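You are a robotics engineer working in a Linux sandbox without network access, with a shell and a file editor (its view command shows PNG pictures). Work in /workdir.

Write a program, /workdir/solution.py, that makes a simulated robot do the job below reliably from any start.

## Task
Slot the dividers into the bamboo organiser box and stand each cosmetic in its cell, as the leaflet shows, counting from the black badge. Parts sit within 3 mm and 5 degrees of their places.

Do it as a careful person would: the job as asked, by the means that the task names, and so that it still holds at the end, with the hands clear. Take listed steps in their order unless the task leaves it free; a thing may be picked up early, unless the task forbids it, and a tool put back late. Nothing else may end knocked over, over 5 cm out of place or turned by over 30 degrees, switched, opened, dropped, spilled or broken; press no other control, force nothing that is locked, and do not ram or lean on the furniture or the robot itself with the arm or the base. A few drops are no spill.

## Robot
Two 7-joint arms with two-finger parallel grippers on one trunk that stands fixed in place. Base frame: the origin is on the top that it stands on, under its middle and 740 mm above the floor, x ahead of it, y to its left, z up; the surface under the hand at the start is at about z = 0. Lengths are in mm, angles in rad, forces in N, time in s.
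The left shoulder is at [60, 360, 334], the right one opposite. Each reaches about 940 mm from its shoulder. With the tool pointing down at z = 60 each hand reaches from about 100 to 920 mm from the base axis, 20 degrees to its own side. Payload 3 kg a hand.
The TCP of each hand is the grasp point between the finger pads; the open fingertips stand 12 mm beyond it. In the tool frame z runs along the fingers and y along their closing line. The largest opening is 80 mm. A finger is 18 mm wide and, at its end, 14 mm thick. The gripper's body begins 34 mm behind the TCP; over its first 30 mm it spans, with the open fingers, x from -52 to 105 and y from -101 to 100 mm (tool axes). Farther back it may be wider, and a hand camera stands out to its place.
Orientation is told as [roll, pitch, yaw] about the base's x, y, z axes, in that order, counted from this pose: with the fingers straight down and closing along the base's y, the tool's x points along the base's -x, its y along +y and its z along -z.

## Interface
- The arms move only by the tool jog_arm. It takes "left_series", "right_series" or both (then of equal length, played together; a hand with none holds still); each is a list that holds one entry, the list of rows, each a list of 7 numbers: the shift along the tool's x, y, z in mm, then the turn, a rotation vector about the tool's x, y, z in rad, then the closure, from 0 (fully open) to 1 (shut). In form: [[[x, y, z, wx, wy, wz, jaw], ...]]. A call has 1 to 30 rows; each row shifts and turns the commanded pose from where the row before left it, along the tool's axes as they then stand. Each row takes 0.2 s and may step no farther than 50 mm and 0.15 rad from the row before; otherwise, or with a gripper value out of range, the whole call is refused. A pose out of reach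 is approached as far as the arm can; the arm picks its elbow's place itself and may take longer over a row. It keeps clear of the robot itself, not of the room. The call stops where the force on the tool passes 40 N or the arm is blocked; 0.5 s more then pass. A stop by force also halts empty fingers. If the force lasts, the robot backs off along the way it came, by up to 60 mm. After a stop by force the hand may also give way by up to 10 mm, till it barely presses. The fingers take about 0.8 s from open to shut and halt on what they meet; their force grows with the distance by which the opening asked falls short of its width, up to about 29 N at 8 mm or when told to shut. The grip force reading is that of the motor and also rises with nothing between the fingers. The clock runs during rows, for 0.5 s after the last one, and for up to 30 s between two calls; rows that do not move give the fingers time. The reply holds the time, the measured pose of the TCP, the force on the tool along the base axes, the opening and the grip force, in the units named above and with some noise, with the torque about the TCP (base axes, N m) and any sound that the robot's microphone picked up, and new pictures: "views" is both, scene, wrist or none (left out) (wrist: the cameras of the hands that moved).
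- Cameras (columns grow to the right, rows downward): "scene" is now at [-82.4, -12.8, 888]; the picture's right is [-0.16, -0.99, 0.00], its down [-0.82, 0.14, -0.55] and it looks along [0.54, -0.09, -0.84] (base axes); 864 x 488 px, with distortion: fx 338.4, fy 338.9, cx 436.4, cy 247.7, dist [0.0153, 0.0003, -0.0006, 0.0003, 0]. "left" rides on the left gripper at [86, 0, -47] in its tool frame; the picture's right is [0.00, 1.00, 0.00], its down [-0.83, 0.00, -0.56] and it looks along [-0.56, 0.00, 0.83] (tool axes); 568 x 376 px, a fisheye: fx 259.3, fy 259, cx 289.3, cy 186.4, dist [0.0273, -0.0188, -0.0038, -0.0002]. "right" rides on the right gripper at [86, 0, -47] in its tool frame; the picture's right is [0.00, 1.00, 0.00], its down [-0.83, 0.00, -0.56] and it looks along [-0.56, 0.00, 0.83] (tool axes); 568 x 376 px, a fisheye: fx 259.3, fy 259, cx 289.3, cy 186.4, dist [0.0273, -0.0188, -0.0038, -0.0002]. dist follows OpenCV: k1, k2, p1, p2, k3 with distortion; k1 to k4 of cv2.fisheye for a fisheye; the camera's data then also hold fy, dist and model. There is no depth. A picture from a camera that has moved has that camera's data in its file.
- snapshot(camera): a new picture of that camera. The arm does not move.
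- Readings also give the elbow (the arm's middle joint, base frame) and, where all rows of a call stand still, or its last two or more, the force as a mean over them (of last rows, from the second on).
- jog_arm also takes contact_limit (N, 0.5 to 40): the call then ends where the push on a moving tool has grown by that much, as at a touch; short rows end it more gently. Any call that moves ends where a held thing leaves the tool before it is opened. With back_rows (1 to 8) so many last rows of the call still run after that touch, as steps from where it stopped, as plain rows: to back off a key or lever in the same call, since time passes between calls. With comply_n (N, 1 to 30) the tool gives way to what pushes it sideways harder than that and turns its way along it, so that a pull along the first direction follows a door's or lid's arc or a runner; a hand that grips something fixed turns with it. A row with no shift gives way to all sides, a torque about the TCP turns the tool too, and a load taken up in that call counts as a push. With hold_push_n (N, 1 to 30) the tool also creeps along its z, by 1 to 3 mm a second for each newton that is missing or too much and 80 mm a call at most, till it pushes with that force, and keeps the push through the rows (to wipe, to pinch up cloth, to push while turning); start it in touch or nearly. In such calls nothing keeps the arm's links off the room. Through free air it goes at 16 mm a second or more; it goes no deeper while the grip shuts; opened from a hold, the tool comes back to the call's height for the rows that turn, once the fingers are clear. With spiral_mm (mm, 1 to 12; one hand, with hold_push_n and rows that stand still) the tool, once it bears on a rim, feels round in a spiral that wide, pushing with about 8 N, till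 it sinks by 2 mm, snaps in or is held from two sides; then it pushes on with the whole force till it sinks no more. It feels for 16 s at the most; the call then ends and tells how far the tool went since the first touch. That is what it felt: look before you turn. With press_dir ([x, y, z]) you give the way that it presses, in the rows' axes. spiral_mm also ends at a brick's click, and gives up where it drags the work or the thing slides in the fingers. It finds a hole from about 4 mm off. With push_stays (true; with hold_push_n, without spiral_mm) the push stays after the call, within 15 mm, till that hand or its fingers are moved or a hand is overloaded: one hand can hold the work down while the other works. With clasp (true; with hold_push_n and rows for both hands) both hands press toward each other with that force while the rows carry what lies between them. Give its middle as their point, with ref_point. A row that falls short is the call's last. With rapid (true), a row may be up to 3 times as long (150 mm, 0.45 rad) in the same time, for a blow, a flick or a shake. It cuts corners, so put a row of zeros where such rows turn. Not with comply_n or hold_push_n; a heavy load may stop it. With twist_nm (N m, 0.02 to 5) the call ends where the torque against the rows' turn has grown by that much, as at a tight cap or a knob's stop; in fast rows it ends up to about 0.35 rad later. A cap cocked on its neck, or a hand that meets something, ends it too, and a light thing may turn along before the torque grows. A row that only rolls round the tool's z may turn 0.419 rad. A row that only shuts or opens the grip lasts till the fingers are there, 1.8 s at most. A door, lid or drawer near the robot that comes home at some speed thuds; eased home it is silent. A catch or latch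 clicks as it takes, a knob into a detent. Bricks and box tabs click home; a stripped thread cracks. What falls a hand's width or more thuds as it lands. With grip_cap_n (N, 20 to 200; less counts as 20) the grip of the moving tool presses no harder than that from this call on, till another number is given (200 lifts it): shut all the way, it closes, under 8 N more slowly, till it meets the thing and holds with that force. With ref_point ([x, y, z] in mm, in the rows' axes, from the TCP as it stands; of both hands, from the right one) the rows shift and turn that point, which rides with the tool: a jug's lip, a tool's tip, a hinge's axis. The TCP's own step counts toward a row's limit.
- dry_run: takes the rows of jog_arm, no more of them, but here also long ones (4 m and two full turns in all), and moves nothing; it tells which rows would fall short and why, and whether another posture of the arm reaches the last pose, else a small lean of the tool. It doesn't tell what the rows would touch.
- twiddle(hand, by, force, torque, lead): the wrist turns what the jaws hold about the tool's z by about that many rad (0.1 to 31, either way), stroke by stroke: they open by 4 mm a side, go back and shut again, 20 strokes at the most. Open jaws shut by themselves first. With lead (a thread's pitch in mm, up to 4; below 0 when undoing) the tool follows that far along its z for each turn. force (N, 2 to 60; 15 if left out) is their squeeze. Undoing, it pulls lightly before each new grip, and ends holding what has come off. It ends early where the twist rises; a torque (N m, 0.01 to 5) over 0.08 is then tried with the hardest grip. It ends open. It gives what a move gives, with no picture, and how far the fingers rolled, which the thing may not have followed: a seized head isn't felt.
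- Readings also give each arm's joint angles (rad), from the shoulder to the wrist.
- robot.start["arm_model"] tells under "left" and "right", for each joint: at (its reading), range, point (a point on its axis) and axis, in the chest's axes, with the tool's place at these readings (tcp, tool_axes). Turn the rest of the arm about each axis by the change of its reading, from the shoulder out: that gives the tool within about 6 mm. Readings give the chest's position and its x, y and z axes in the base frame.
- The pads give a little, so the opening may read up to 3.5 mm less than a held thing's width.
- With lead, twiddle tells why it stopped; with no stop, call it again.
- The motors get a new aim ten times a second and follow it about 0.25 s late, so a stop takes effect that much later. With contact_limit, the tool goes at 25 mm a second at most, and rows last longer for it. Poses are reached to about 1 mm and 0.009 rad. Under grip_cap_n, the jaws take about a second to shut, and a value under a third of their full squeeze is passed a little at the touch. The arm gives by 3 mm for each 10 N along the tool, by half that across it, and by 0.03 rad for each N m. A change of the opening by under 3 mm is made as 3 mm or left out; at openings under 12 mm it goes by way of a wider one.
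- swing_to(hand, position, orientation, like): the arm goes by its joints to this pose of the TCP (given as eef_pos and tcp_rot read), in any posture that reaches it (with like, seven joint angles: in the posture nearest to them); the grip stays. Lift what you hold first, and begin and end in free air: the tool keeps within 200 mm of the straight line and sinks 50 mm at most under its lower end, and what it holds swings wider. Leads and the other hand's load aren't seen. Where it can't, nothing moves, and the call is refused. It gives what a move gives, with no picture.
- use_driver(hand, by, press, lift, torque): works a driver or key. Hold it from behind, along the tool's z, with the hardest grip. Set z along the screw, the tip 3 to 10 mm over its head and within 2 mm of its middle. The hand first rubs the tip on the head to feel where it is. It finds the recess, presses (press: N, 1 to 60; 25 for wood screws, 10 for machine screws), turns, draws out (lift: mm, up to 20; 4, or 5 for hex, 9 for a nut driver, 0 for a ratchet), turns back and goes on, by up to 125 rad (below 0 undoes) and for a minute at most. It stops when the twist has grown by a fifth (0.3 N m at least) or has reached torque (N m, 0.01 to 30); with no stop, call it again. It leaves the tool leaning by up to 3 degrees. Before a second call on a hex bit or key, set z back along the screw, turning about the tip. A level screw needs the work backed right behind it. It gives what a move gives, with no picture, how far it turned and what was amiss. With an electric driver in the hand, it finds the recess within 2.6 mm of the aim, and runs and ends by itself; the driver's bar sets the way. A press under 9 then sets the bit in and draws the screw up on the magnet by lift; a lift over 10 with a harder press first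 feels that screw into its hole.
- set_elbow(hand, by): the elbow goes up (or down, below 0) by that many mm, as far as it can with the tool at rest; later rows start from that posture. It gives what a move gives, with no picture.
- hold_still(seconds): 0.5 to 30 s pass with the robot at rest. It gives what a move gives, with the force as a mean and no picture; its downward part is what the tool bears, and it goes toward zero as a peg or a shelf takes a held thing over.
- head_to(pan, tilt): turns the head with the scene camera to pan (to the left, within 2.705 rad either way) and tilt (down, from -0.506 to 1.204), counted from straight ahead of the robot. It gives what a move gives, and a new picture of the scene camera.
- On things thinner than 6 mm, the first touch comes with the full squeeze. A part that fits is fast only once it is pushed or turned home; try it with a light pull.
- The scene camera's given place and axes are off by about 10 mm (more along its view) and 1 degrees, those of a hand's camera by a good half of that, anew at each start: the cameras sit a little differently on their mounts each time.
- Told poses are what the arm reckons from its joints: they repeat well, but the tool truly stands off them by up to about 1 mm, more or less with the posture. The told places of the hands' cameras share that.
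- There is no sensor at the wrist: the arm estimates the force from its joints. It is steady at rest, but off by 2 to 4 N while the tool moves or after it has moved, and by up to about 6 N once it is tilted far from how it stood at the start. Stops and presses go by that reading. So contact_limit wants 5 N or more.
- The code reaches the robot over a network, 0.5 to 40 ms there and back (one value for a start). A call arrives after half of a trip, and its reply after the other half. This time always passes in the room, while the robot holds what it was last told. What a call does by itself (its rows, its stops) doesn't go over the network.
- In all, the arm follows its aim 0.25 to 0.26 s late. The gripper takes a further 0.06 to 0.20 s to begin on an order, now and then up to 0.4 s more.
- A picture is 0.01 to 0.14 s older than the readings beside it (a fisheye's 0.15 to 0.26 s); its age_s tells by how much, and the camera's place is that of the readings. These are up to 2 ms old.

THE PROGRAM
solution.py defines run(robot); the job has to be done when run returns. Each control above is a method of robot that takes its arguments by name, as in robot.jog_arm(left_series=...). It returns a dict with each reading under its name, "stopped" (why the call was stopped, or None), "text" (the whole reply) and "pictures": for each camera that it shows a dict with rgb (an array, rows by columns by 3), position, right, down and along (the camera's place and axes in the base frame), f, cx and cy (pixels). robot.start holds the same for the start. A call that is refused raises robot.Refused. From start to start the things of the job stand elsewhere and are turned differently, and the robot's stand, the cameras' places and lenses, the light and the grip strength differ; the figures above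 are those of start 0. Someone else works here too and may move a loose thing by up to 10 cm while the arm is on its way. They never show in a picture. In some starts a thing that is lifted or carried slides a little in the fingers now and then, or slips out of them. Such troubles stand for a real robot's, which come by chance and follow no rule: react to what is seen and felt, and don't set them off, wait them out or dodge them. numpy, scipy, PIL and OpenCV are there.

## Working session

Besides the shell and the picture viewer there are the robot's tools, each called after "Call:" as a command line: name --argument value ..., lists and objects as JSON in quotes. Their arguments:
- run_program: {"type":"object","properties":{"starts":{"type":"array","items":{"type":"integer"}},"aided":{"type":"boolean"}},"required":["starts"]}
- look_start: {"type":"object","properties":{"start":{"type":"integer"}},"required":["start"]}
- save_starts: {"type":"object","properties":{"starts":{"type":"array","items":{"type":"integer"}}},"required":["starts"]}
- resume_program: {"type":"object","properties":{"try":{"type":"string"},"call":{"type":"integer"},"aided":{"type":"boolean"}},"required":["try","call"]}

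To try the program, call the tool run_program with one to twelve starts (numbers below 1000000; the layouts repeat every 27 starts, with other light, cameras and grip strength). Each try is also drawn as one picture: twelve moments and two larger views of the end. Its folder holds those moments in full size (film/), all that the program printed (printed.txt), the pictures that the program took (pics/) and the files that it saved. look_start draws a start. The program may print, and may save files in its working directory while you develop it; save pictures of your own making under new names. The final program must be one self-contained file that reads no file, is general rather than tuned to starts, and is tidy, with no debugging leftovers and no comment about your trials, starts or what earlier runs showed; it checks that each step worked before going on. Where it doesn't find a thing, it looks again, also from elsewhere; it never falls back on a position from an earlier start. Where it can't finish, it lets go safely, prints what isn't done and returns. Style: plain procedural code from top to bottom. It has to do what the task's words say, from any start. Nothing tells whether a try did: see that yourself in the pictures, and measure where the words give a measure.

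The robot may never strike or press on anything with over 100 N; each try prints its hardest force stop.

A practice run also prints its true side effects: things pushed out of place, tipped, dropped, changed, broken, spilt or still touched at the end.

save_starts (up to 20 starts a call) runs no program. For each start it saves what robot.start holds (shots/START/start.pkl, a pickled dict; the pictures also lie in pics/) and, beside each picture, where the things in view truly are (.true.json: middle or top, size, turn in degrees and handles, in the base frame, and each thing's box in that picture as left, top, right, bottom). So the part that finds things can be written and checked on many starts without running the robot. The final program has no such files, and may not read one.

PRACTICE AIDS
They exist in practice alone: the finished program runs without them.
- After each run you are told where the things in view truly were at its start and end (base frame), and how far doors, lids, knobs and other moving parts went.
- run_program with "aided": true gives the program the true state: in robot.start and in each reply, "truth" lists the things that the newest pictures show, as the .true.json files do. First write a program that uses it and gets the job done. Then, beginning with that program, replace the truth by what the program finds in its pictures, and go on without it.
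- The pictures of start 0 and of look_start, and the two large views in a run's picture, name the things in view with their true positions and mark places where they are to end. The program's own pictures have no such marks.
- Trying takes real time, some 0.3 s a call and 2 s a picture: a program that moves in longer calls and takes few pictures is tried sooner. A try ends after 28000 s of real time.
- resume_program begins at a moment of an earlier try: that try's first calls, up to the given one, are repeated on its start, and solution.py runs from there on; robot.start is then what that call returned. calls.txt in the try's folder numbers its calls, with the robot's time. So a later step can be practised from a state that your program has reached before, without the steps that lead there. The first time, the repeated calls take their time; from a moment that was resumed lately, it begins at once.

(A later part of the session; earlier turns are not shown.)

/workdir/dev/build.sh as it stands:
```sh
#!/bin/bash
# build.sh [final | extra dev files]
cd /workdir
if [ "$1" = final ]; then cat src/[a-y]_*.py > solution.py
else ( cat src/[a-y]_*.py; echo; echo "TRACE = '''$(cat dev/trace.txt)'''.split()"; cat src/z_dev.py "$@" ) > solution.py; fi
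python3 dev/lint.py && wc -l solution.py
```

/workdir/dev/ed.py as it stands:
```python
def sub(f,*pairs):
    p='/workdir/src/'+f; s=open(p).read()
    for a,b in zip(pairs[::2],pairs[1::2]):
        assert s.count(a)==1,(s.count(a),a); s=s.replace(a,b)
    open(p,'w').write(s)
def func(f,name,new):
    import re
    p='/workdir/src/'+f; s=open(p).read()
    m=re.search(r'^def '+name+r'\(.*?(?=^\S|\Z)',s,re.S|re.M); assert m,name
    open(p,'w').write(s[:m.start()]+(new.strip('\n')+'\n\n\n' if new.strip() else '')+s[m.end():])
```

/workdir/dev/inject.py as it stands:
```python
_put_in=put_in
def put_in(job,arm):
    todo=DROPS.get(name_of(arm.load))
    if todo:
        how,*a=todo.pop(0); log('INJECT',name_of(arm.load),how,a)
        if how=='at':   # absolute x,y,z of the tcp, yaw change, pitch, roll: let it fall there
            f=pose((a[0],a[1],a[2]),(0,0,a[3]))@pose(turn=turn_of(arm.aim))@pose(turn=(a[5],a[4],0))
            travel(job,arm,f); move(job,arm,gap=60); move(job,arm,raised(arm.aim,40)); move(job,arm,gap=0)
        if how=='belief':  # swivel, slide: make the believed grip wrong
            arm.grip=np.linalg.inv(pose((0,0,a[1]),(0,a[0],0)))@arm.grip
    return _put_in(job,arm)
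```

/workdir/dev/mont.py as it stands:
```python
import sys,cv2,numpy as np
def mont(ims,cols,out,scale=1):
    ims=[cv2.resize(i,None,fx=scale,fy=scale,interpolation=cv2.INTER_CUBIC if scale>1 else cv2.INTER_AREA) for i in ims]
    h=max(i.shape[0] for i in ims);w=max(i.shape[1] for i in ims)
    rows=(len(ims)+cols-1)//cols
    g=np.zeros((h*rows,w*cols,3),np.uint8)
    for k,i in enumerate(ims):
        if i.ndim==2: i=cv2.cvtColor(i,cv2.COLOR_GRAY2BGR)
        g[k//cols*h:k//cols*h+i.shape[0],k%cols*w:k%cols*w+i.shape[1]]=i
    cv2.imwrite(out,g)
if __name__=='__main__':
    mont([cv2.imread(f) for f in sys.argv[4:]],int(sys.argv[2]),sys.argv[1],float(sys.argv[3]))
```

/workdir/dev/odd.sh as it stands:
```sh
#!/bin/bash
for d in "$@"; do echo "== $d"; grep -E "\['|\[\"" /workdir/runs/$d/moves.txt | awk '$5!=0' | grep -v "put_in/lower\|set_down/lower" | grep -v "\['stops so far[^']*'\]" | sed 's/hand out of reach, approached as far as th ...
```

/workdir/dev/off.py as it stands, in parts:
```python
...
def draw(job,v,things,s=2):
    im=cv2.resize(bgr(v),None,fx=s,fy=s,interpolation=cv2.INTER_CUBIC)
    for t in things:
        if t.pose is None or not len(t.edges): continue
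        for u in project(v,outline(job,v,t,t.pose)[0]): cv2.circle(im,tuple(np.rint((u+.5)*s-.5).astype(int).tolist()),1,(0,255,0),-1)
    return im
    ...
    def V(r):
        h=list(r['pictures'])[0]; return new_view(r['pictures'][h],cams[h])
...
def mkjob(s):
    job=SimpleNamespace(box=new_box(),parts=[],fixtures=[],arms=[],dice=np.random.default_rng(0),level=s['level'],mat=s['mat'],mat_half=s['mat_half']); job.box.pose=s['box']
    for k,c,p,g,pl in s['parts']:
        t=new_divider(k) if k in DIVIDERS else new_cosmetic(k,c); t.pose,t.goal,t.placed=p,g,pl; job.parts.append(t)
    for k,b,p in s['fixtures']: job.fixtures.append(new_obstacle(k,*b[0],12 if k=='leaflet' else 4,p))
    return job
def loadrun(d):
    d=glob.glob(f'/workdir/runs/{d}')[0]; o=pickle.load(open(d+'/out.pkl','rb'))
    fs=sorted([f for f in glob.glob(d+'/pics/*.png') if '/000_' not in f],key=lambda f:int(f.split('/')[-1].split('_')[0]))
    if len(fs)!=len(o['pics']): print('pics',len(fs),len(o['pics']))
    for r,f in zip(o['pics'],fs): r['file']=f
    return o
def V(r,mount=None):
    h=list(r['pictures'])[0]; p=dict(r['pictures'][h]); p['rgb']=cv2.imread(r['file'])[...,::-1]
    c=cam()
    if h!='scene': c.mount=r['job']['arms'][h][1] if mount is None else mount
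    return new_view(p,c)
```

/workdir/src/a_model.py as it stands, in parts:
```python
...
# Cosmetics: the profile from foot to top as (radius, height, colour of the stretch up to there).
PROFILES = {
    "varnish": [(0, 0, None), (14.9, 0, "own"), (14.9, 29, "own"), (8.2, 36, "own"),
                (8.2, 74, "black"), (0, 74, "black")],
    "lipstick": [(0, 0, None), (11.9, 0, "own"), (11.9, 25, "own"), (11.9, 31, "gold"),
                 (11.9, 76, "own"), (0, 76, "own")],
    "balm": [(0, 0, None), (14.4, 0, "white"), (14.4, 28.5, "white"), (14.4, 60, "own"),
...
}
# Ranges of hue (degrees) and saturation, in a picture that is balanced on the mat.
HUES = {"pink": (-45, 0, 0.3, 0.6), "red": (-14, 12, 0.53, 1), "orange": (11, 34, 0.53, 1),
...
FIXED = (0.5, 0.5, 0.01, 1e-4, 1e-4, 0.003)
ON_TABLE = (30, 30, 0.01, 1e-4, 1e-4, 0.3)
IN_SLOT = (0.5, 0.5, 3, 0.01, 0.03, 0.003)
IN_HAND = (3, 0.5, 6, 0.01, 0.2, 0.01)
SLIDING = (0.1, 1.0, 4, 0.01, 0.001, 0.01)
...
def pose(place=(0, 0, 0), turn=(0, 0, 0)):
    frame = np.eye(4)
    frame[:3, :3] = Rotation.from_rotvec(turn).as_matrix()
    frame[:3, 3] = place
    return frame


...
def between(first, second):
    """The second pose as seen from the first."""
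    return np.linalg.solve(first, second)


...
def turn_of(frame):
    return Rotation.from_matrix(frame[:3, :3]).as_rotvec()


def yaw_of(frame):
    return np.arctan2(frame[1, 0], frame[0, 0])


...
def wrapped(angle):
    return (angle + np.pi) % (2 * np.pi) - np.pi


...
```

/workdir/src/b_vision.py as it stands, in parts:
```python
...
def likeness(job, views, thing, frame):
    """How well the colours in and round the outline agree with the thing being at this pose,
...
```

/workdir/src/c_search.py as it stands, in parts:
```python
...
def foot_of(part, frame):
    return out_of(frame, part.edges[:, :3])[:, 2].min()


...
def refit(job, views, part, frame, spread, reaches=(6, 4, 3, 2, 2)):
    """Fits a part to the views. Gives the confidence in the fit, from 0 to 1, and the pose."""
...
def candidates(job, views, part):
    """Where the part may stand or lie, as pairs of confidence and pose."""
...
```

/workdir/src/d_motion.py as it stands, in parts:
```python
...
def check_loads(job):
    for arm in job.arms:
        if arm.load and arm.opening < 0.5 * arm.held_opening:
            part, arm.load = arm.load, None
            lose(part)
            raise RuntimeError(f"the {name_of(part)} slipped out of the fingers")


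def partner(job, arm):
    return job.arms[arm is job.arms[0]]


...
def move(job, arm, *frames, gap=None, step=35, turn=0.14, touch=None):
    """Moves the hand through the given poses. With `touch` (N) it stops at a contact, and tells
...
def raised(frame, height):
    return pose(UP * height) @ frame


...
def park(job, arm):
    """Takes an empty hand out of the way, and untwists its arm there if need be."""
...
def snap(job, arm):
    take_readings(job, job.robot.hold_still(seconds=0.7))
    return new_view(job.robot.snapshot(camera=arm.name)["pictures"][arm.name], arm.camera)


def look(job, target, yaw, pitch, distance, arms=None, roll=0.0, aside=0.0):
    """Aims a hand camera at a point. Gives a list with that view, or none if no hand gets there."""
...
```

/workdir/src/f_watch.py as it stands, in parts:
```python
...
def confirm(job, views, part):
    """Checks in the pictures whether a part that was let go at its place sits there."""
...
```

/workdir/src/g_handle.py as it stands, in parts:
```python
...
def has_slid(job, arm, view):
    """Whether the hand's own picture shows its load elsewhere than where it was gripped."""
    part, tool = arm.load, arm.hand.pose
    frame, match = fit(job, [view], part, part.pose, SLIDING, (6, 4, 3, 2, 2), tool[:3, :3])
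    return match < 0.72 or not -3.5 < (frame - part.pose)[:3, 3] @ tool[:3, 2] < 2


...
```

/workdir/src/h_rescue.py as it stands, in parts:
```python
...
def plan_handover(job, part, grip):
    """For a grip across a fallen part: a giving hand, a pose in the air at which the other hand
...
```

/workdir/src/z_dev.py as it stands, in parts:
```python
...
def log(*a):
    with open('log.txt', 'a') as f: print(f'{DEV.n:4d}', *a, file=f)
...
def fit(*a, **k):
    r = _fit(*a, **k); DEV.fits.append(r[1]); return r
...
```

```bash
cd /workdir; grep -v "  dry\|lower" runs/018_start2/log.txt | cut -c1-200 | head -70; dev/odd.sh 018_start2
```

```text
   8    close_on purple varnish <[615.2  48.8  45. ] y-56.8 t0.0> err[ 0.2 -1.2 -0. ] true y90.0 t0 -> None m [0.78 0.78]
   9 INJECT purple varnish belief [0.12, 3]
  13    has_slid purple varnish <[520.5 -80.1 100.9] y-60.6 t0.4> err[ 1.5 -5.1  2.9] true y86.0 t6 -> True m [0.35]
  18    measure_grip purple varnish <[519.9 -80.1 130.5] y-60.6 t0.4> err[ 0.9 -5.1  2.5] true y86.0 t6 -> None m [0.56 0.48 0.   0.  ]
  28    confirm purple varnish <[520.5 -80.6  51. ] y89.6 t0.0> err[ 0.5 -0.6 -0. ] true y87.0 t0 -> True m [0.66]
  28 deal_with (purple varnish) -> None 1.0s
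  34    close_on red varnish <[540.3 118.9  45. ] y74.2 t0.0> err[ 0.3 -1.1 -0. ] true y90.0 t0 -> None m [0.76 0.73]
  35 INJECT red varnish at [520, -280, 110, 0, 0.7, 0]
  36 ERR deal_with the left hand did not get to its aim: None
  40    has_slid red varnish <[ 418.7 -159.5   64.9] y75.0 t0.4> err[-0.3 -1.5 -0.1] true y92.0 t1 -> False m [0.98]
  45 set_down (left,<[ -0.8   0.  -30. ] y150.0 t0.0>) -> None 0.1s
  46 free_hands (0) -> None 0.1s
  85 survey () -> None 1.8s
  91    close_on teal varnish <[389.4  51.3  45. ] y-50.8 t0.0> err[-0.6  1.3 -0. ] true y90.0 t0 -> None m [0.78 0.78]
  92 INJECT teal varnish at [420, 85, 120, 0, 0, 0.5]
  96 ERR deal_with the teal varnish slipped out of the fingers
  96 free_hands (0) -> None 0.0s
 152    locate teal varnish <[508.1  74.2  22.9] y87.5 t90.0> err[ 0.1  0.2 -0.1] true y87.0 t91 -> None m [0.9  0.61 0.37 0.5 ]
 152 survey () -> None 7.1s
 159    close_on yellow varnish <[465.4 119.3  45. ] y-67.7 t0.0> err[ 0.4 -1.7 -0. ] true y90.0 t0 -> None m [0.83 0.8 ]
 164    has_slid yellow varnish <[520.2 -40.1 100.9] y-67.8 t0.2> err[ 0.2 -3.1  0.9] true y89.0 t0 -> False m [0.88]
 171    confirm yellow varnish <[520.7 -38.8  51. ] y89.5 t0.0> err[-0.3 -0.8 -0. ] true y88.0 t0 -> False m [0.76]
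 192    confirm yellow varnish <[520.6 -37.4  51. ] y89.5 t0.0> err[-0.4  0.6 -0. ] true y88.0 t0 -> False m [0.77]
 192 inspect ((yellow varnish)) -> None 0.7s
 192 ERR deal_with the yellow varnish does not sit in its place
 192 free_hands (0) -> None 0.0s
 230 survey () -> None 1.6s
 236    close_on yellow varnish <[520.8 -36.6  51. ] y89.5 t0.0> err[-0.2  1.4 -0. ] true y88.0 t0 -> None m [0.67 0.67]
 241    has_slid yellow varnish <[519.9 -39.6 100.9] y89.6 t0.1> err[-0.1  1.4 -0.1] true y88.0 t0 -> False m [0.89]
 248    confirm yellow varnish <[520.4 -39.7  51. ] y89.4 t0.0> err[ 0.4  1.3 -0. ] true y87.0 t0 -> True m [0.65]
 248 deal_with (yellow varnish) -> None 0.5s
 254    close_on red varnish <[ 419.4 -157.2   45. ] y74.9 t0.0> err[-0.6  0.8 -0. ] true y92.0 t0 -> None m [0.82 0.82]
 259    has_slid red varnish <[ 519.6 -159.2  100.5] y74.5 t0.1> err[-0.4  0.8  0.5] true y92.0 t0 -> False m [0.98]
 266    confirm red varnish <[ 519.6 -159.9   50.9] y89.5 t0.0> err[-0.4  1.1 -0.1] true y92.0 t0 -> False m [0.54]
 282    confirm red varnish <[ 519.7 -160.3   50.9] y89.6 t0.0> err[-0.3  0.7 -0.1] true y92.0 t0 -> True m [0.75]
 282 inspect ((red varnish)) -> None 0.6s
 282 deal_with (red varnish) -> None 1.1s
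 310    close_on blue balm <[539.7  49.3  39. ] y-92.5 t0.0> err[-0.3 -0.7 -0. ] true y90.0 t0 -> None m [0.74 0.74]
 315    has_slid blue balm <[419.3 -57.4  59.5] y-89.9 t0.2> err[ 0.3 -0.4  0.5] true y93.0 t0 -> False m [0.9]
 320 set_down (left,<[0. 0. 0.] y0.0 t0.0>,[508.7   73.91  22.88]) -> None 0.1s
 320 clear_neighbour (teal varnish,(frame=<[ -0.3   1.  -29.4] y-72.3 t90.0> width=29.80 cost=1.68 gap=36.80 room=-18.57,frame=<[ -0.3   1.  -29.4] y78.8 t90.0> width=29.80 cost=1.68 gap=36.80 room=-1
 320 stand_up (teal varnish) -> None 1.5s
 320 deal_with (teal varnish) -> None 2.2s
 341 plan_handover (teal varnish,frame=<[-0.1  7.3  3.8] y-89.5 t90.0> width=16.40 cost=3.66 gap=38.40 room=8.00) -> None 0.0s
 344 plan_handover (teal varnish,frame=<[-0.1  7.3  3.8] y61.6 t90.0> width=16.40 cost=3.66 gap=38.40 room=7.10) -> (left,<[464. -98. 118.] y-0.3 t45.0>,frame=<[ 0.  0. 31.] y-150.0 t180.0> width=16.4
 349    close_on teal varnish <[508.4  72.1  22.9] y86.8 t90.0> err[0.4 0.1 0.9] true y87.0 t91 -> None m [0.91 0.91]
 357    close_on teal varnish <[464.  -96.9 116.9] y0.0 t45.5> err[-1.  -1.9  1.9] true y49.0 t45 -> None m [0.54]
 364    has_slid teal varnish <[ 419.7 -147.3   65.2] y-0.1 t0.1> err[-0.3  0.7  2.2] true y58.0 t1 -> False m [0.9]
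 369 set_down (right,<[0. 0. 0.] y0.0 t0.0>) -> None 0.2s
 369 stand_up (teal varnish) -> None 0.7s
 369 deal_with (teal varnish) -> None 1.4s
 375    close_on teal varnish <[ 420.  -147.1   45. ] y-0.1 t0.0> err[-0.   0.9 -0. ] true y59.0 t0 -> None m [0.76 0.75]
 380    has_slid teal varnish <[ 519.9 -119.8  100.7] y-0.3 t0.3> err[-0.1  1.2 -0.3] true y59.0 t0 -> False m [0.81]
 387    confirm teal varnish <[ 519.5 -119.3   50.9] y89.5 t0.0> err[-0.5  1.7 -0.1] true y59.0 t0 -> True m [0.61]
 387 deal_with (teal varnish) -> None 0.4s
 403    confirm red varnish <[ 519.8 -160.4   50.9] y89.6 t0.0> err[-0.2  0.6 -0.1] true y92.0 t0 -> True m [0.76]
 403    confirm teal varnish <[ 519.5 -119.9   50.9] y89.5 t0.0> err[-0.5  1.1 -0.1] true y59.0 t0 -> True m [0.77]
 403    confirm purple varnish <[520.4 -79.1  50.9] y89.5 t0.0> err[-0.6  0.9 -0.1] true y87.0 t0 -> True m [0.75]
 403    confirm yellow varnish <[520.2 -40.3  51. ] y89.3 t0.0> err[ 0.2  0.7 -0. ] true y87.0 t0 -> True m [0.8]
 403 inspect ((red varnish,teal varnish,purple varnish,yellow varnish)) -> None 0.9s
 403 END clock 1026.5 cpu 20 pics 73
== 018_start2
36 389.3 deal_with/put_in/travel left 17 [525.5, -169.9, 178.7] [0.0, 0.503, -1.327] [1.0, -0.9, 1.2] 16.8 [0.9, 1.2, 0.0, 0.5, -0.2, 1.9, -0.4] ['left : row 11 (row 11: the arm is stretched; short by 11.0 mm and 0.0']
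```

```bash
cd /workdir && awk '$1>=13 && $1<=19' runs/018_start2/log.txt | cut -c1-160; cat > dev/t9.py <<'EOF'
exec(open('/workdir/dev/off.py').read())
import copy
base=copy.deepcopy(PROFILES); data=[]
for d in sorted(sum([glob.glob('/workdir/runs/'+p) for p in sys.argv[1:]],[])):
    o=loadrun(d.split('/')[-1])
    for r in o['pics']:
        if r['stack'][-2]=='close_on' and r['truth']: data.append((r,V(r)))
for dr in (0,-0.2,-0.5):
  for k in base: PROFILES[k]=[(r+dr*(r>11.6),z,c) for r,z,c in base[k]]
  for seams in (1,0):
    res={}
    for r,v in data:
        h=list(r['pictures'])[0]; hp=r['job']['arms'][h][0]; job=mkjob(r['job'])
        part=min([p for p in job.parts if p.pose is not None],key=lambda p:np.linalg.norm(p.pose[:2,3]-hp[:2,3]))
        if not seams: part.seams=part.seams[:0]
        t=min(r['truth'],key=lambda t:np.linalg.norm(t['centre']-part.pose[:3,3]))
        f,m=fit(job,[v],part,part.pose,(3,3,*ON_TABLE[2:5],0.05),(3,2,2))
        res.setdefault(part.kind,[]).append([*((f[:3,3]-t['centre'])@hp[:3,:3])[:2],m])
    print(dr,seams,*[f'{k} {np.mean(v,0)} {np.std(v,0)[:2]}' for k,v in res.items() if k in PROFILES])
EOF
python3 dev/t9.py '015*' '017*'
```

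```text
  13    has_slid purple varnish <[520.5 -80.1 100.9] y-60.6 t0.4> err[ 1.5 -5.1  2.9] true y86.0 t6 -> True m [0.35]
  17   dry look right hand would fall short: row 2, 3 (row 2: the arm would meet the other arm; short by 10.0 mm and 0.017 rad
  18   dry look right hand would fall short: row 2, 3 (row 2: the arm would meet the other arm; short by 8.0 mm and 0.0 rad; n
  18    measure_grip purple varnish <[519.9 -80.1 130.5] y-60.6 t0.4> err[ 0.9 -5.1  2.5] true y86.0 t6 -> None m [0.56 0.48 0.   0.  ]
0 1 varnish [-0.71 -0.15  0.79] [0.51 0.39] lipstick [-0.46  0.06  0.82] [0.55 0.54] balm [-0.47  0.07  0.83] [0.46 0.53]
0 0 varnish [-0.62 -0.14  0.78] [0.52 0.4 ] lipstick [-0.12  0.04  0.83] [0.56 0.56] balm [0.03 0.06 0.84] [0.5  0.53]
-0.2 1 varnish [-0.6  -0.16  0.82] [0.52 0.4 ] lipstick [-0.32  0.11  0.87] [0.51 0.49] balm [-0.2   0.07  0.85] [0.52 0.54]
-0.2 0 varnish [-0.43 -0.16  0.81] [0.53 0.4 ] lipstick [-0.08  0.09  0.88] [0.52 0.5 ] balm [0.14 0.05 0.86] [0.55 0.53]
-0.5 1 varnish [-0.44 -0.14  0.86] [0.53 0.39] lipstick [-0.27  0.15  0.87] [0.55 0.44] balm [-0.15  0.06  0.79] [0.46 0.55]
-0.5 0 varnish [-0.2  -0.15  0.86] [0.54 0.4 ] lipstick [0.03 0.12 0.89] [1.17 0.42] balm [0.04 0.06 0.8 ] [0.49 0.55]
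```

```bash
cd /workdir && cat > /tmp/e.py <<'EOF'
exec(open('/workdir/dev/ed.py').read())
s=open('/workdir/src/a_model.py').read()
a,b=s.index('PROFILES = {'),s.index('# Ranges of hue')
s=s[:a]+s[a:b].replace('14.9','14.5').replace('11.9, 25','11.9, 25.5').replace('11.9, 31','11.9, 31.5').replace('11.9','11.6').replace('14.4','14.2').replace('8.2, 36','8.2, 36.5')+s[b:]
open('/workdir/src/a_model.py','w').write(s)
sub('a_model.py','IN_HAND = (3, 0.5, 6, 0.01, 0.2, 0.01)','SWIVELLING = (3, 2, 6, 0.01, 0.2, 0.01)')
func('g_handle.py','measure_grip','''
def side_view(job, arm):
    """A list with a picture of this hand's load from the other hand, if that can take one."""
    helper, tool = partner(job, arm), arm.hand.pose
    bearing = np.arctan2(tool[1, 3] - helper.rest[1, 3], tool[0, 3] - helper.rest[0, 3])
    yaws = sorted(yaw_of(tool) + np.array([-2.1, -1, 1, 2.1]), key=lambda yaw: abs(wrapped(yaw - bearing)))
    for distance, yaw in itertools.product((290, 360), yaws[:2]):
        if views := look(job, arm.load.pose[:3, 3], yaw, -0.7, distance, [helper]):
            park(job, helper)
            return views
    return []


def measure_grip(job, arm):
    """Finds with both hand cameras how far the load has slid and swivelled in the fingers."""
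    part = arm.load
    move(job, arm, raised(arm.aim, max(job.level + 85 - foot_of(part, part.pose), 0)), step=12)
    views = side_view(job, arm) + [snap(job, arm)]
    check_loads(job)
    tool, best = arm.hand.pose, 0.45
    for swivel, slide in itertools.product((0, 0.15, -0.15, 0.3, -0.3, 0.5, -0.5), (0, 8)):
        start = tool @ pose((0, 0, slide), (0, swivel, 0)) @ arm.grip
        frame, match = fit(job, views[:1], part, start, SWIVELLING, (10, 8, 6, 4, 3, 2, 2), tool[:3, :3])
        if match > best + 0.03:
            best, part.pose = match, frame
    change = between(tool, part.pose) @ np.linalg.inv(arm.grip)
    start = tool @ pose(change[:3, 3] * (1, 0, 1), turn_of(change) * (0, 1, 0)) @ arm.grip
    part.pose, _ = fit(job, views[-1:], part, start, (1, 0.5, 0.5, 0.005, 0.005, 0.005), (4, 3, 2, 2), tool[:3, :3])
    arm.grip = between(tool, part.pose)
''')
sub('z_dev.py','x[:12]','x[:10] if not hasattr(y, "width") or len(x) < 5')
EOF
python3 /tmp/e.py; python3 dev/mk.py 015_start2 110 "{'white long divider':[('belief',.1,3),('at',600,-320,100,0.2,.2,.5)],'black short divider':[('at',560,-260,100,0.5,0,.7),('belief',-.08,0)]}" "fill_in(job,P('long divider')); fill_in(job,P('short divider'))"; python3 - <<'EOF'
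import pickle
o=pickle.load(open('/workdir/runs/015_start2/out.pkl','rb')); print([(r['n'],r['stack'][-3]) for r in o['pics'] if 105<r['n']<130])
EOF
```

```text
unused: ['sys']
1708 solution.py
resume at 112 ['overview', 'look', 'snap'] next ['look', 'snap']
[(108, 'overview'), (112, 'overview'), (116, 'overview'), (120, 'pick_up'), (127, 'put_in')]
```

```bash
cd /workdir && python3 dev/mk.py 015_start2 116 "{'white long divider':[('belief',.1,3),('at',600,-320,100,0.2,.2,.5)],'black short divider':[('at',560,-260,100,0.5,0,.7),('belief',-.08,0)]}" "fill_in(job,P('long divider')); fill_in(job,P('short divider'))"; cat > dev/lg.sh <<'EOF'
#!/bin/bash
grep -v "  dry\|   lower\|confirm.*True\|has_slid.*False\|plan_handover.*None\|free_hands\|survey ()" /workdir/runs/$1/log.txt | cut -c1-${W:-150} | head -${N:-60}; /workdir/dev/odd.sh $1
EOF
chmod +x dev/lg.sh
```

```text
unused: ['sys']
1708 solution.py
resume at 116 ['overview', 'look', 'snap'] next ['close_on', 'snap']
```

Call:
resume_program --try "015_start2" --call 116 --aided true

```text
start 2: the program ran to its end; ended at 2343 s after 1144 calls; force stops 0; side effects: none; picture: runs/019_start2/film.png
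truly, at the start (base frame, mm): bamboo organiser box middle [560.0, -100.0, 29.0], turned 90.0 degrees; long divider middle [620.0, -330.0, 26.0], turned 90.0 degrees; long divider middle [565.0, -330.0, 26.0], turned 90.0 degrees; short divider middle [505.0, -330.0, 26.0], turned 90.0 degrees; short divider middle [450.0, -330.0, 26.0], turned 90.0 degrees; short divider middle [395.0, -330.0, 26.0], turned 90.0 degrees; nail varnish middle [540.0, 120.0, 45.0], turned 90.0 degrees; nail varnish middle [390.0, 50.0, 45.0], turned 90.0 degrees; nail varnish middle [615.0, 50.0, 45.0], turned 90.0 degrees; nail varnish middle [465.0, 120.0, 45.0], turned 90.0 degrees; lipstick tube middle [615.0, 190.0, 46.0], turned 90.0 degrees; lipstick tube middle [465.0, 50.0, 46.0], turned 90.0 degrees; lipstick tube middle [390.0, 120.0, 46.0], turned 90.0 degrees; balm stick middle [465.0, 190.0, 39.0], turned 90.0 degrees; balm stick middle [540.0, 50.0, 39.0], turned 90.0 degrees; balm stick middle [615.0, 120.0, 39.0], turned 90.0 degrees
truly, at the end (base frame, mm): bamboo organiser box middle [559.0, -101.0, 29.0], turned 90.0 degrees; long divider middle [647.0, -319.0, 10.0], turned 93.0 degrees; long divider middle [539.0, -101.0, 32.0], turned 90.0 degrees; short divider middle [559.0, -62.0, 32.0], turned 180.0 degrees; short divider middle [560.0, -101.0, 32.0], turned 0.0 degrees; short divider middle [559.0, -141.0, 32.0], turned 0.0 degrees; nail varnish middle [540.0, 120.0, 45.0], turned 90.0 degrees; nail varnish middle [390.0, 50.0, 45.0], turned 90.0 degrees; nail varnish middle [615.0, 50.0, 45.0], turned 90.0 degrees; nail varnish middle [465.0, 120.0, 45.0], turned 90.0 degrees; lipstick tube middle [615.0, 190.0, 46.0], turned 90.0 degrees; lipstick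 tube middle [465.0, 50.0, 46.0], turned 90.0 degrees; lipstick tube middle [390.0, 120.0, 46.0], turned 90.0 degrees; balm stick middle [465.0, 190.0, 39.0], turned 90.0 degrees; balm stick middle [540.0, 50.0, 39.0], turned 90.0 degrees; balm stick middle [615.0, 120.0, 39.0], turned 90.0 degrees
Setback: the white long divider slipped out of the fingers.
Setback: the left hand did not get to its aim: None.
Setback: the white long divider is not in sight.
Setback: the white long divider is not in sight.
Setback: the white long divider cannot be gripped.
Setback: the white long divider is not in sight.
Setback: the black short divider slipped out of the fingers.
Setback: the hand met something on its way to the black short divider.
['white long divider', 'red varnish', 'teal varnish', 'purple varnish', 'yellow varnish', 'pink lipstick', 'red lipstick', 'orange lipstick', 'green balm', 'blue balm', 'yellow balm']
```

```bash
cd /workdir; dev/lg.sh 019_start2
```

```text
   7    close_on white long divider <[ 564.9 -329.4   26. ] y-90.2 t0.0> err[-0.1  0.6 -0. ] true y90.0 t0 -> None m [0.89 0.9 ]
   8 INJECT white long divider belief [0.1, 3]
  12    has_slid white long divider <[539.4 -99.   81.8] y-90.0 t0.1> err[-0.6  3.   2.8] true y90.0 t6 -> True m [0.68]
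  23    measure_grip white long divider <[ 539.  -101.   107.9] y-90.0 t5.6> err[-1.   1.  -0.1] true y90.0 t6 -> None m [0.83 0.31 0.4  0.8 ]
  34 deal_with (white long divider) -> None 1.1s
  40    close_on white long divider <[ 619.8 -329.1   26. ] y89.8 t0.0> err[-0.2  0.9 -0. ] true y90.0 t0 -> None m [0.88 0.87]
  41 INJECT white long divider at [600, -320, 100, 0.2, 0.2, 0.5]
  46 ERR deal_with the white long divider slipped out of the fingers
 213 ERR survey the left hand did not get to its aim: None
 345    locate white long divider None  -> None m [0.35 0.27 0.2  0.26]
 345 ERR deal_with the white long divider is not in sight
 520    locate white long divider None  -> None m [0.33 0.45 0.3  0.35]
 520 ERR deal_with the white long divider is not in sight
 714    locate white long divider <[337.4 -85.7  27. ] y90.1 t2.6> err[-202.6   14.3   -5. ] true y90.0 t0 -> None m [0.09 0.33 0.23 0.2 ]
 716 clear_neighbour (white long divider,()) -> False 0.0s
 716 ERR stand_up the white long divider cannot be gripped
 817    locate white long divider None  -> None m [0.   0.37 0.37 0.35]
 817 ERR deal_with the white long divider is not in sight
 872 inspect ((white long divider)) -> None 0.6s
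 878    close_on black short divider <[ 504.6 -329.2   26. ] y-90.1 t0.0> err[-0.4  0.8 -0. ] true y90.0 t0 -> None m [0.93 0.93]
 879 INJECT black short divider at [560, -260, 100, 0.5, 0, 0.7]
 886 ERR deal_with the black short divider slipped out of the fingers
 942    locate black short divider <[ 590.8 -244.    16.4] y115.5 t90.7> err[-0.2  1.  -0.6] true y116.0 t90 -> None m [0.48 0.62 0.53 0.48]
 948    close_on black short divider <[ 449.5 -329.4   26. ] y-90.1 t0.0> err[-0.5  0.6 -0. ] true y90.0 t0 -> None m [0.91 0.91]
 949 INJECT black short divider belief [-0.08, 0]
 964    measure_grip black short divider <[560.  -99.1 114.4] y-179.8 t5.6> err[-1.   0.9  1.4] true y0.0 t5 -> None m [0.37 0.53 0.4  0.88]
 975 deal_with (black short divider) -> None 1.0s
 981    close_on black short divider <[ 394.6 -329.4   26. ] y89.9 t0.0> err[-0.4  0.6 -0. ] true y90.0 t0 -> None m [0.85 0.84]
 994 deal_with (black short divider) -> None 0.4s
1011 plan_handover (black short divider,frame=<[-46.5   8.1   0.8] y180.0 t101.5> width=36.00 cost=1.20 gap=58.00 room=4.50) -> (right,<[ 464. -100.  
1015 ERR stand_up the hand met something on its way to the black short divider
1073 plan_handover (black short divider,frame=<[-46.5   7.7   0.7] y180.0 t101.5> width=36.00 cost=1.20 gap=58.00 room=4.23) -> (right,<[ 464. -100.  
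1079    close_on black short divider <[ 590.3 -243.7   17. ] y115.5 t90.0> err[-0.7  1.3  0. ] true y116.0 t90 -> None m [0.94 0.94]
1087    close_on black short divider <[ 464.9 -101.7  103.6] y179.7 t39.6> err[-0.1  0.3  0.6] true y180.0 t39 -> None m [0.94]
1105 set_down (left,<[0. 0. 0.] y0.0 t0.0>) -> None 0.1s
1105 stand_up (black short divider) -> None 0.5s
1105 deal_with (black short divider) -> None 0.9s
1114    close_on black short divider <[ 410.  -208.4   26. ] y134.6 t0.0> err[ 0.   0.6 -0. ] true y135.0 t0 -> None m [0.89 0.9 ]
1127 deal_with (black short divider) -> None 0.4s
1144 inspect ((black short divider,black short divider,black short divider)) -> None 0.7s
1144 END clock 2341.4 cpu 116 pics 209
== 019_start2
213 580.0 close_views/look/travel left 30 [337.0, -365.7, 369.2] [0.002, -0.15, 0.0] [-1.1, 1.6, 1.4] 60.0 [1.1, 1.0, 0.7, 0.5, -0.8, 1.7, 1.3] ['left : row 30 (row 30: the arm is stretched; short by 9.0 mm and 0.0 ']
955 2019.1 put_in/put_in/lead_in right 17 [559.5, -99.2, 78.0] [0.002, -0.08, 0.007] [2.6, 1.5, -0.4] 3.3 [0.4, 0.5, 0.1, 2.2, -0.2, 0.4, 0.6] ['stopped in row 15 (right hand): the force on the tool changed by as much as was asked; the commanded pose now lies on th']
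1015 2115.9 stand_up/pick_up/close_on right 18 [611.9, -283.6, 33.8] [0.197, 0.11, 2.016] [-1.7, 2.6, -0.6] 59.5 [-0.1, 0.6, 0.2, 2.0, -0.5, 0.7, -1.5] ['stopped in row 18 (right hand): the force on the tool changed by as much as was asked; the commanded pose now lies on th']
```

```bash
cd /workdir && cat > dev/t10.py <<'EOF'
exec(open('/workdir/dev/off.py').read())
o=loadrun('019_start2'); R=[r for r in o['pics'] if 'overview' in r['stack']][:8]
job=mkjob(R[-1]['job']); views=[V(r) for r in R]; job.first_views=[]
part=[p for p in job.parts if p.pose is None][0]
print(job.mat[:3,3],job.mat_half)
T=pose((647,-319,10),(0,0,np.radians(93)))@pose(turn=(np.pi/2,0,0))
near=sorted(views,key=lambda v:np.linalg.norm(v.pose[:3,3]-T[:3,3]))[:5]
f,m=fit(job,near,part,T,ON_TABLE,(6,4,3,2,2)); print(f[:3,3],m,likeness(job,near,part,f),refit(job,near,part,T,ON_TABLE)[0])
for k in range(3): print([(round(float(c),2),f[:3,3].round().tolist()) for c,f in candidates(job,views,part)])
part.pose=f
ims=[draw(job,v,[part],1) for v in near[:4]]
cv2.imwrite('dev/m.png',np.vstack([np.hstack(ims[:2]),np.hstack(ims[2:])]))
EOF
python3 dev/t10.py
```

```text
pics 210 209
[ 504.   -100.      7.98] [338. 164.]
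[ 644.52 -320.69   10.  ] 0.26373626373626374 0.11424870466321244 0.0301315265045835
[(0.02, [740.0, -255.0, 26.0]), (0.08, [736.0, 214.0, 26.0]), (0.06, [322.0, 119.0, 26.0]), (0.04, [720.0, 153.0, 26.0]), (0.11, [683.0, 252.0, 18.0]), (0.08, [668.0, -386.0, 26.0])]
[(0.04, [688.0, -1.0, 26.0]), (0.09, [258.0, 82.0, 18.0]), (0.04, [680.0, -79.0, 26.0]), (0.08, [668.0, -378.0, 26.0]), (0.06, [693.0, -294.0, 2.0]), (0.08, [671.0, -307.0, 26.0])]
[(0.09, [690.0, 272.0, 10.0]), (0.05, [670.0, -383.0, 10.0]), (0.05, [670.0, -419.0, 10.0]), (0.01, [279.0, 160.0, 26.0]), (0.05, [678.0, -354.0, 10.0]), (0.12, [675.0, 251.0, 26.0])]
```

View /workdir/dev/m.png

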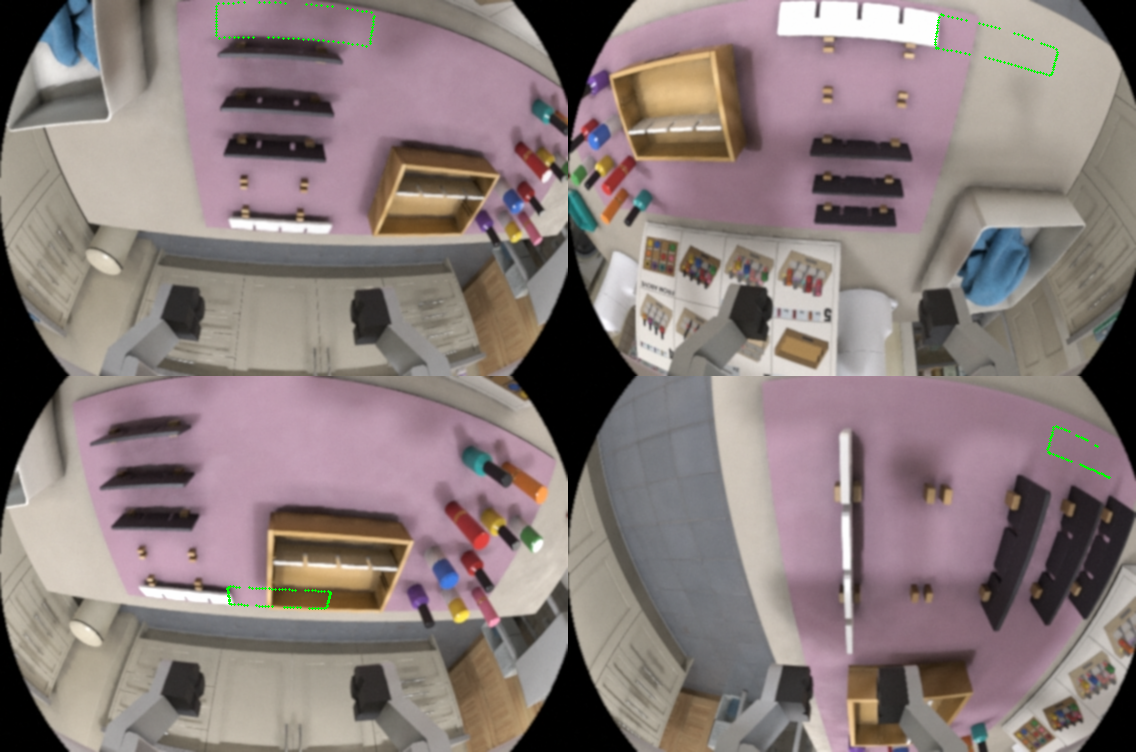

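```bash
cd /workdir && sed -i "s/    if len(fs)!=len(o\['pics'\]): print.*/    fs=fs[-len(o['pics']):]/" dev/off.py && cat >> dev/t10.py <<'EOF'
print([ (round(float(fit(job,[v],part,f0,FIXED,[2])[1]),2), round(float(likeness(job,[v],part,f0) or -1),2)) for f0 in [fit(job,near,part,T,ON_TABLE,(6,4,3,2,2))[0]] for v in near])
part.pose=fit(job,near,part,T,ON_TABLE,(6,4,3,2,2))[0]
ims=[draw(job,v,[part],1) for v in near[:2]]
cv2.imwrite('dev/m.png',np.hstack(ims[:2]))
EOF
python3 dev/t10.py
```

```text
[ 504.   -100.      7.98] [338. 164.]
[ 645.35 -319.49   10.  ] 0.7049808429118773 0.644504858550241 0.4543635784415492
[(0.24, [339.0, -356.0, 26.0]), (0.26, [339.0, -258.0, 26.0]), (0.07, [640.0, -299.0, 26.0]), (0.07, [587.0, -446.0, 18.0]), (0.08, [334.0, -318.0, 18.0]), (0.37, [339.0, -112.0, 26.0])]
[(0.39, [339.0, -10.0, 26.0]), (0.26, [339.0, -121.0, 18.0]), (0.36, [339.0, -104.0, 26.0]), (0.08, [636.0, -313.0, 26.0]), (0.0, [682.0, -89.0, 18.0]), (0.34, [339.0, -165.0, 26.0])]
[(0.0, [318.0, -128.0, 2.0]), (0.11, [317.0, -393.0, 2.0]), (0.05, [318.0, -314.0, 2.0]), (0.08, [667.0, -278.0, 10.0]), (0.1, [500.0, -460.0, 2.0]), (0.0, [322.0, 23.0, 2.0])]
[(0.77, 0.78), (0.88, 0.92), (0.56, 0.43), (0.8, 0.89), (0.65, 0.39)]
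```

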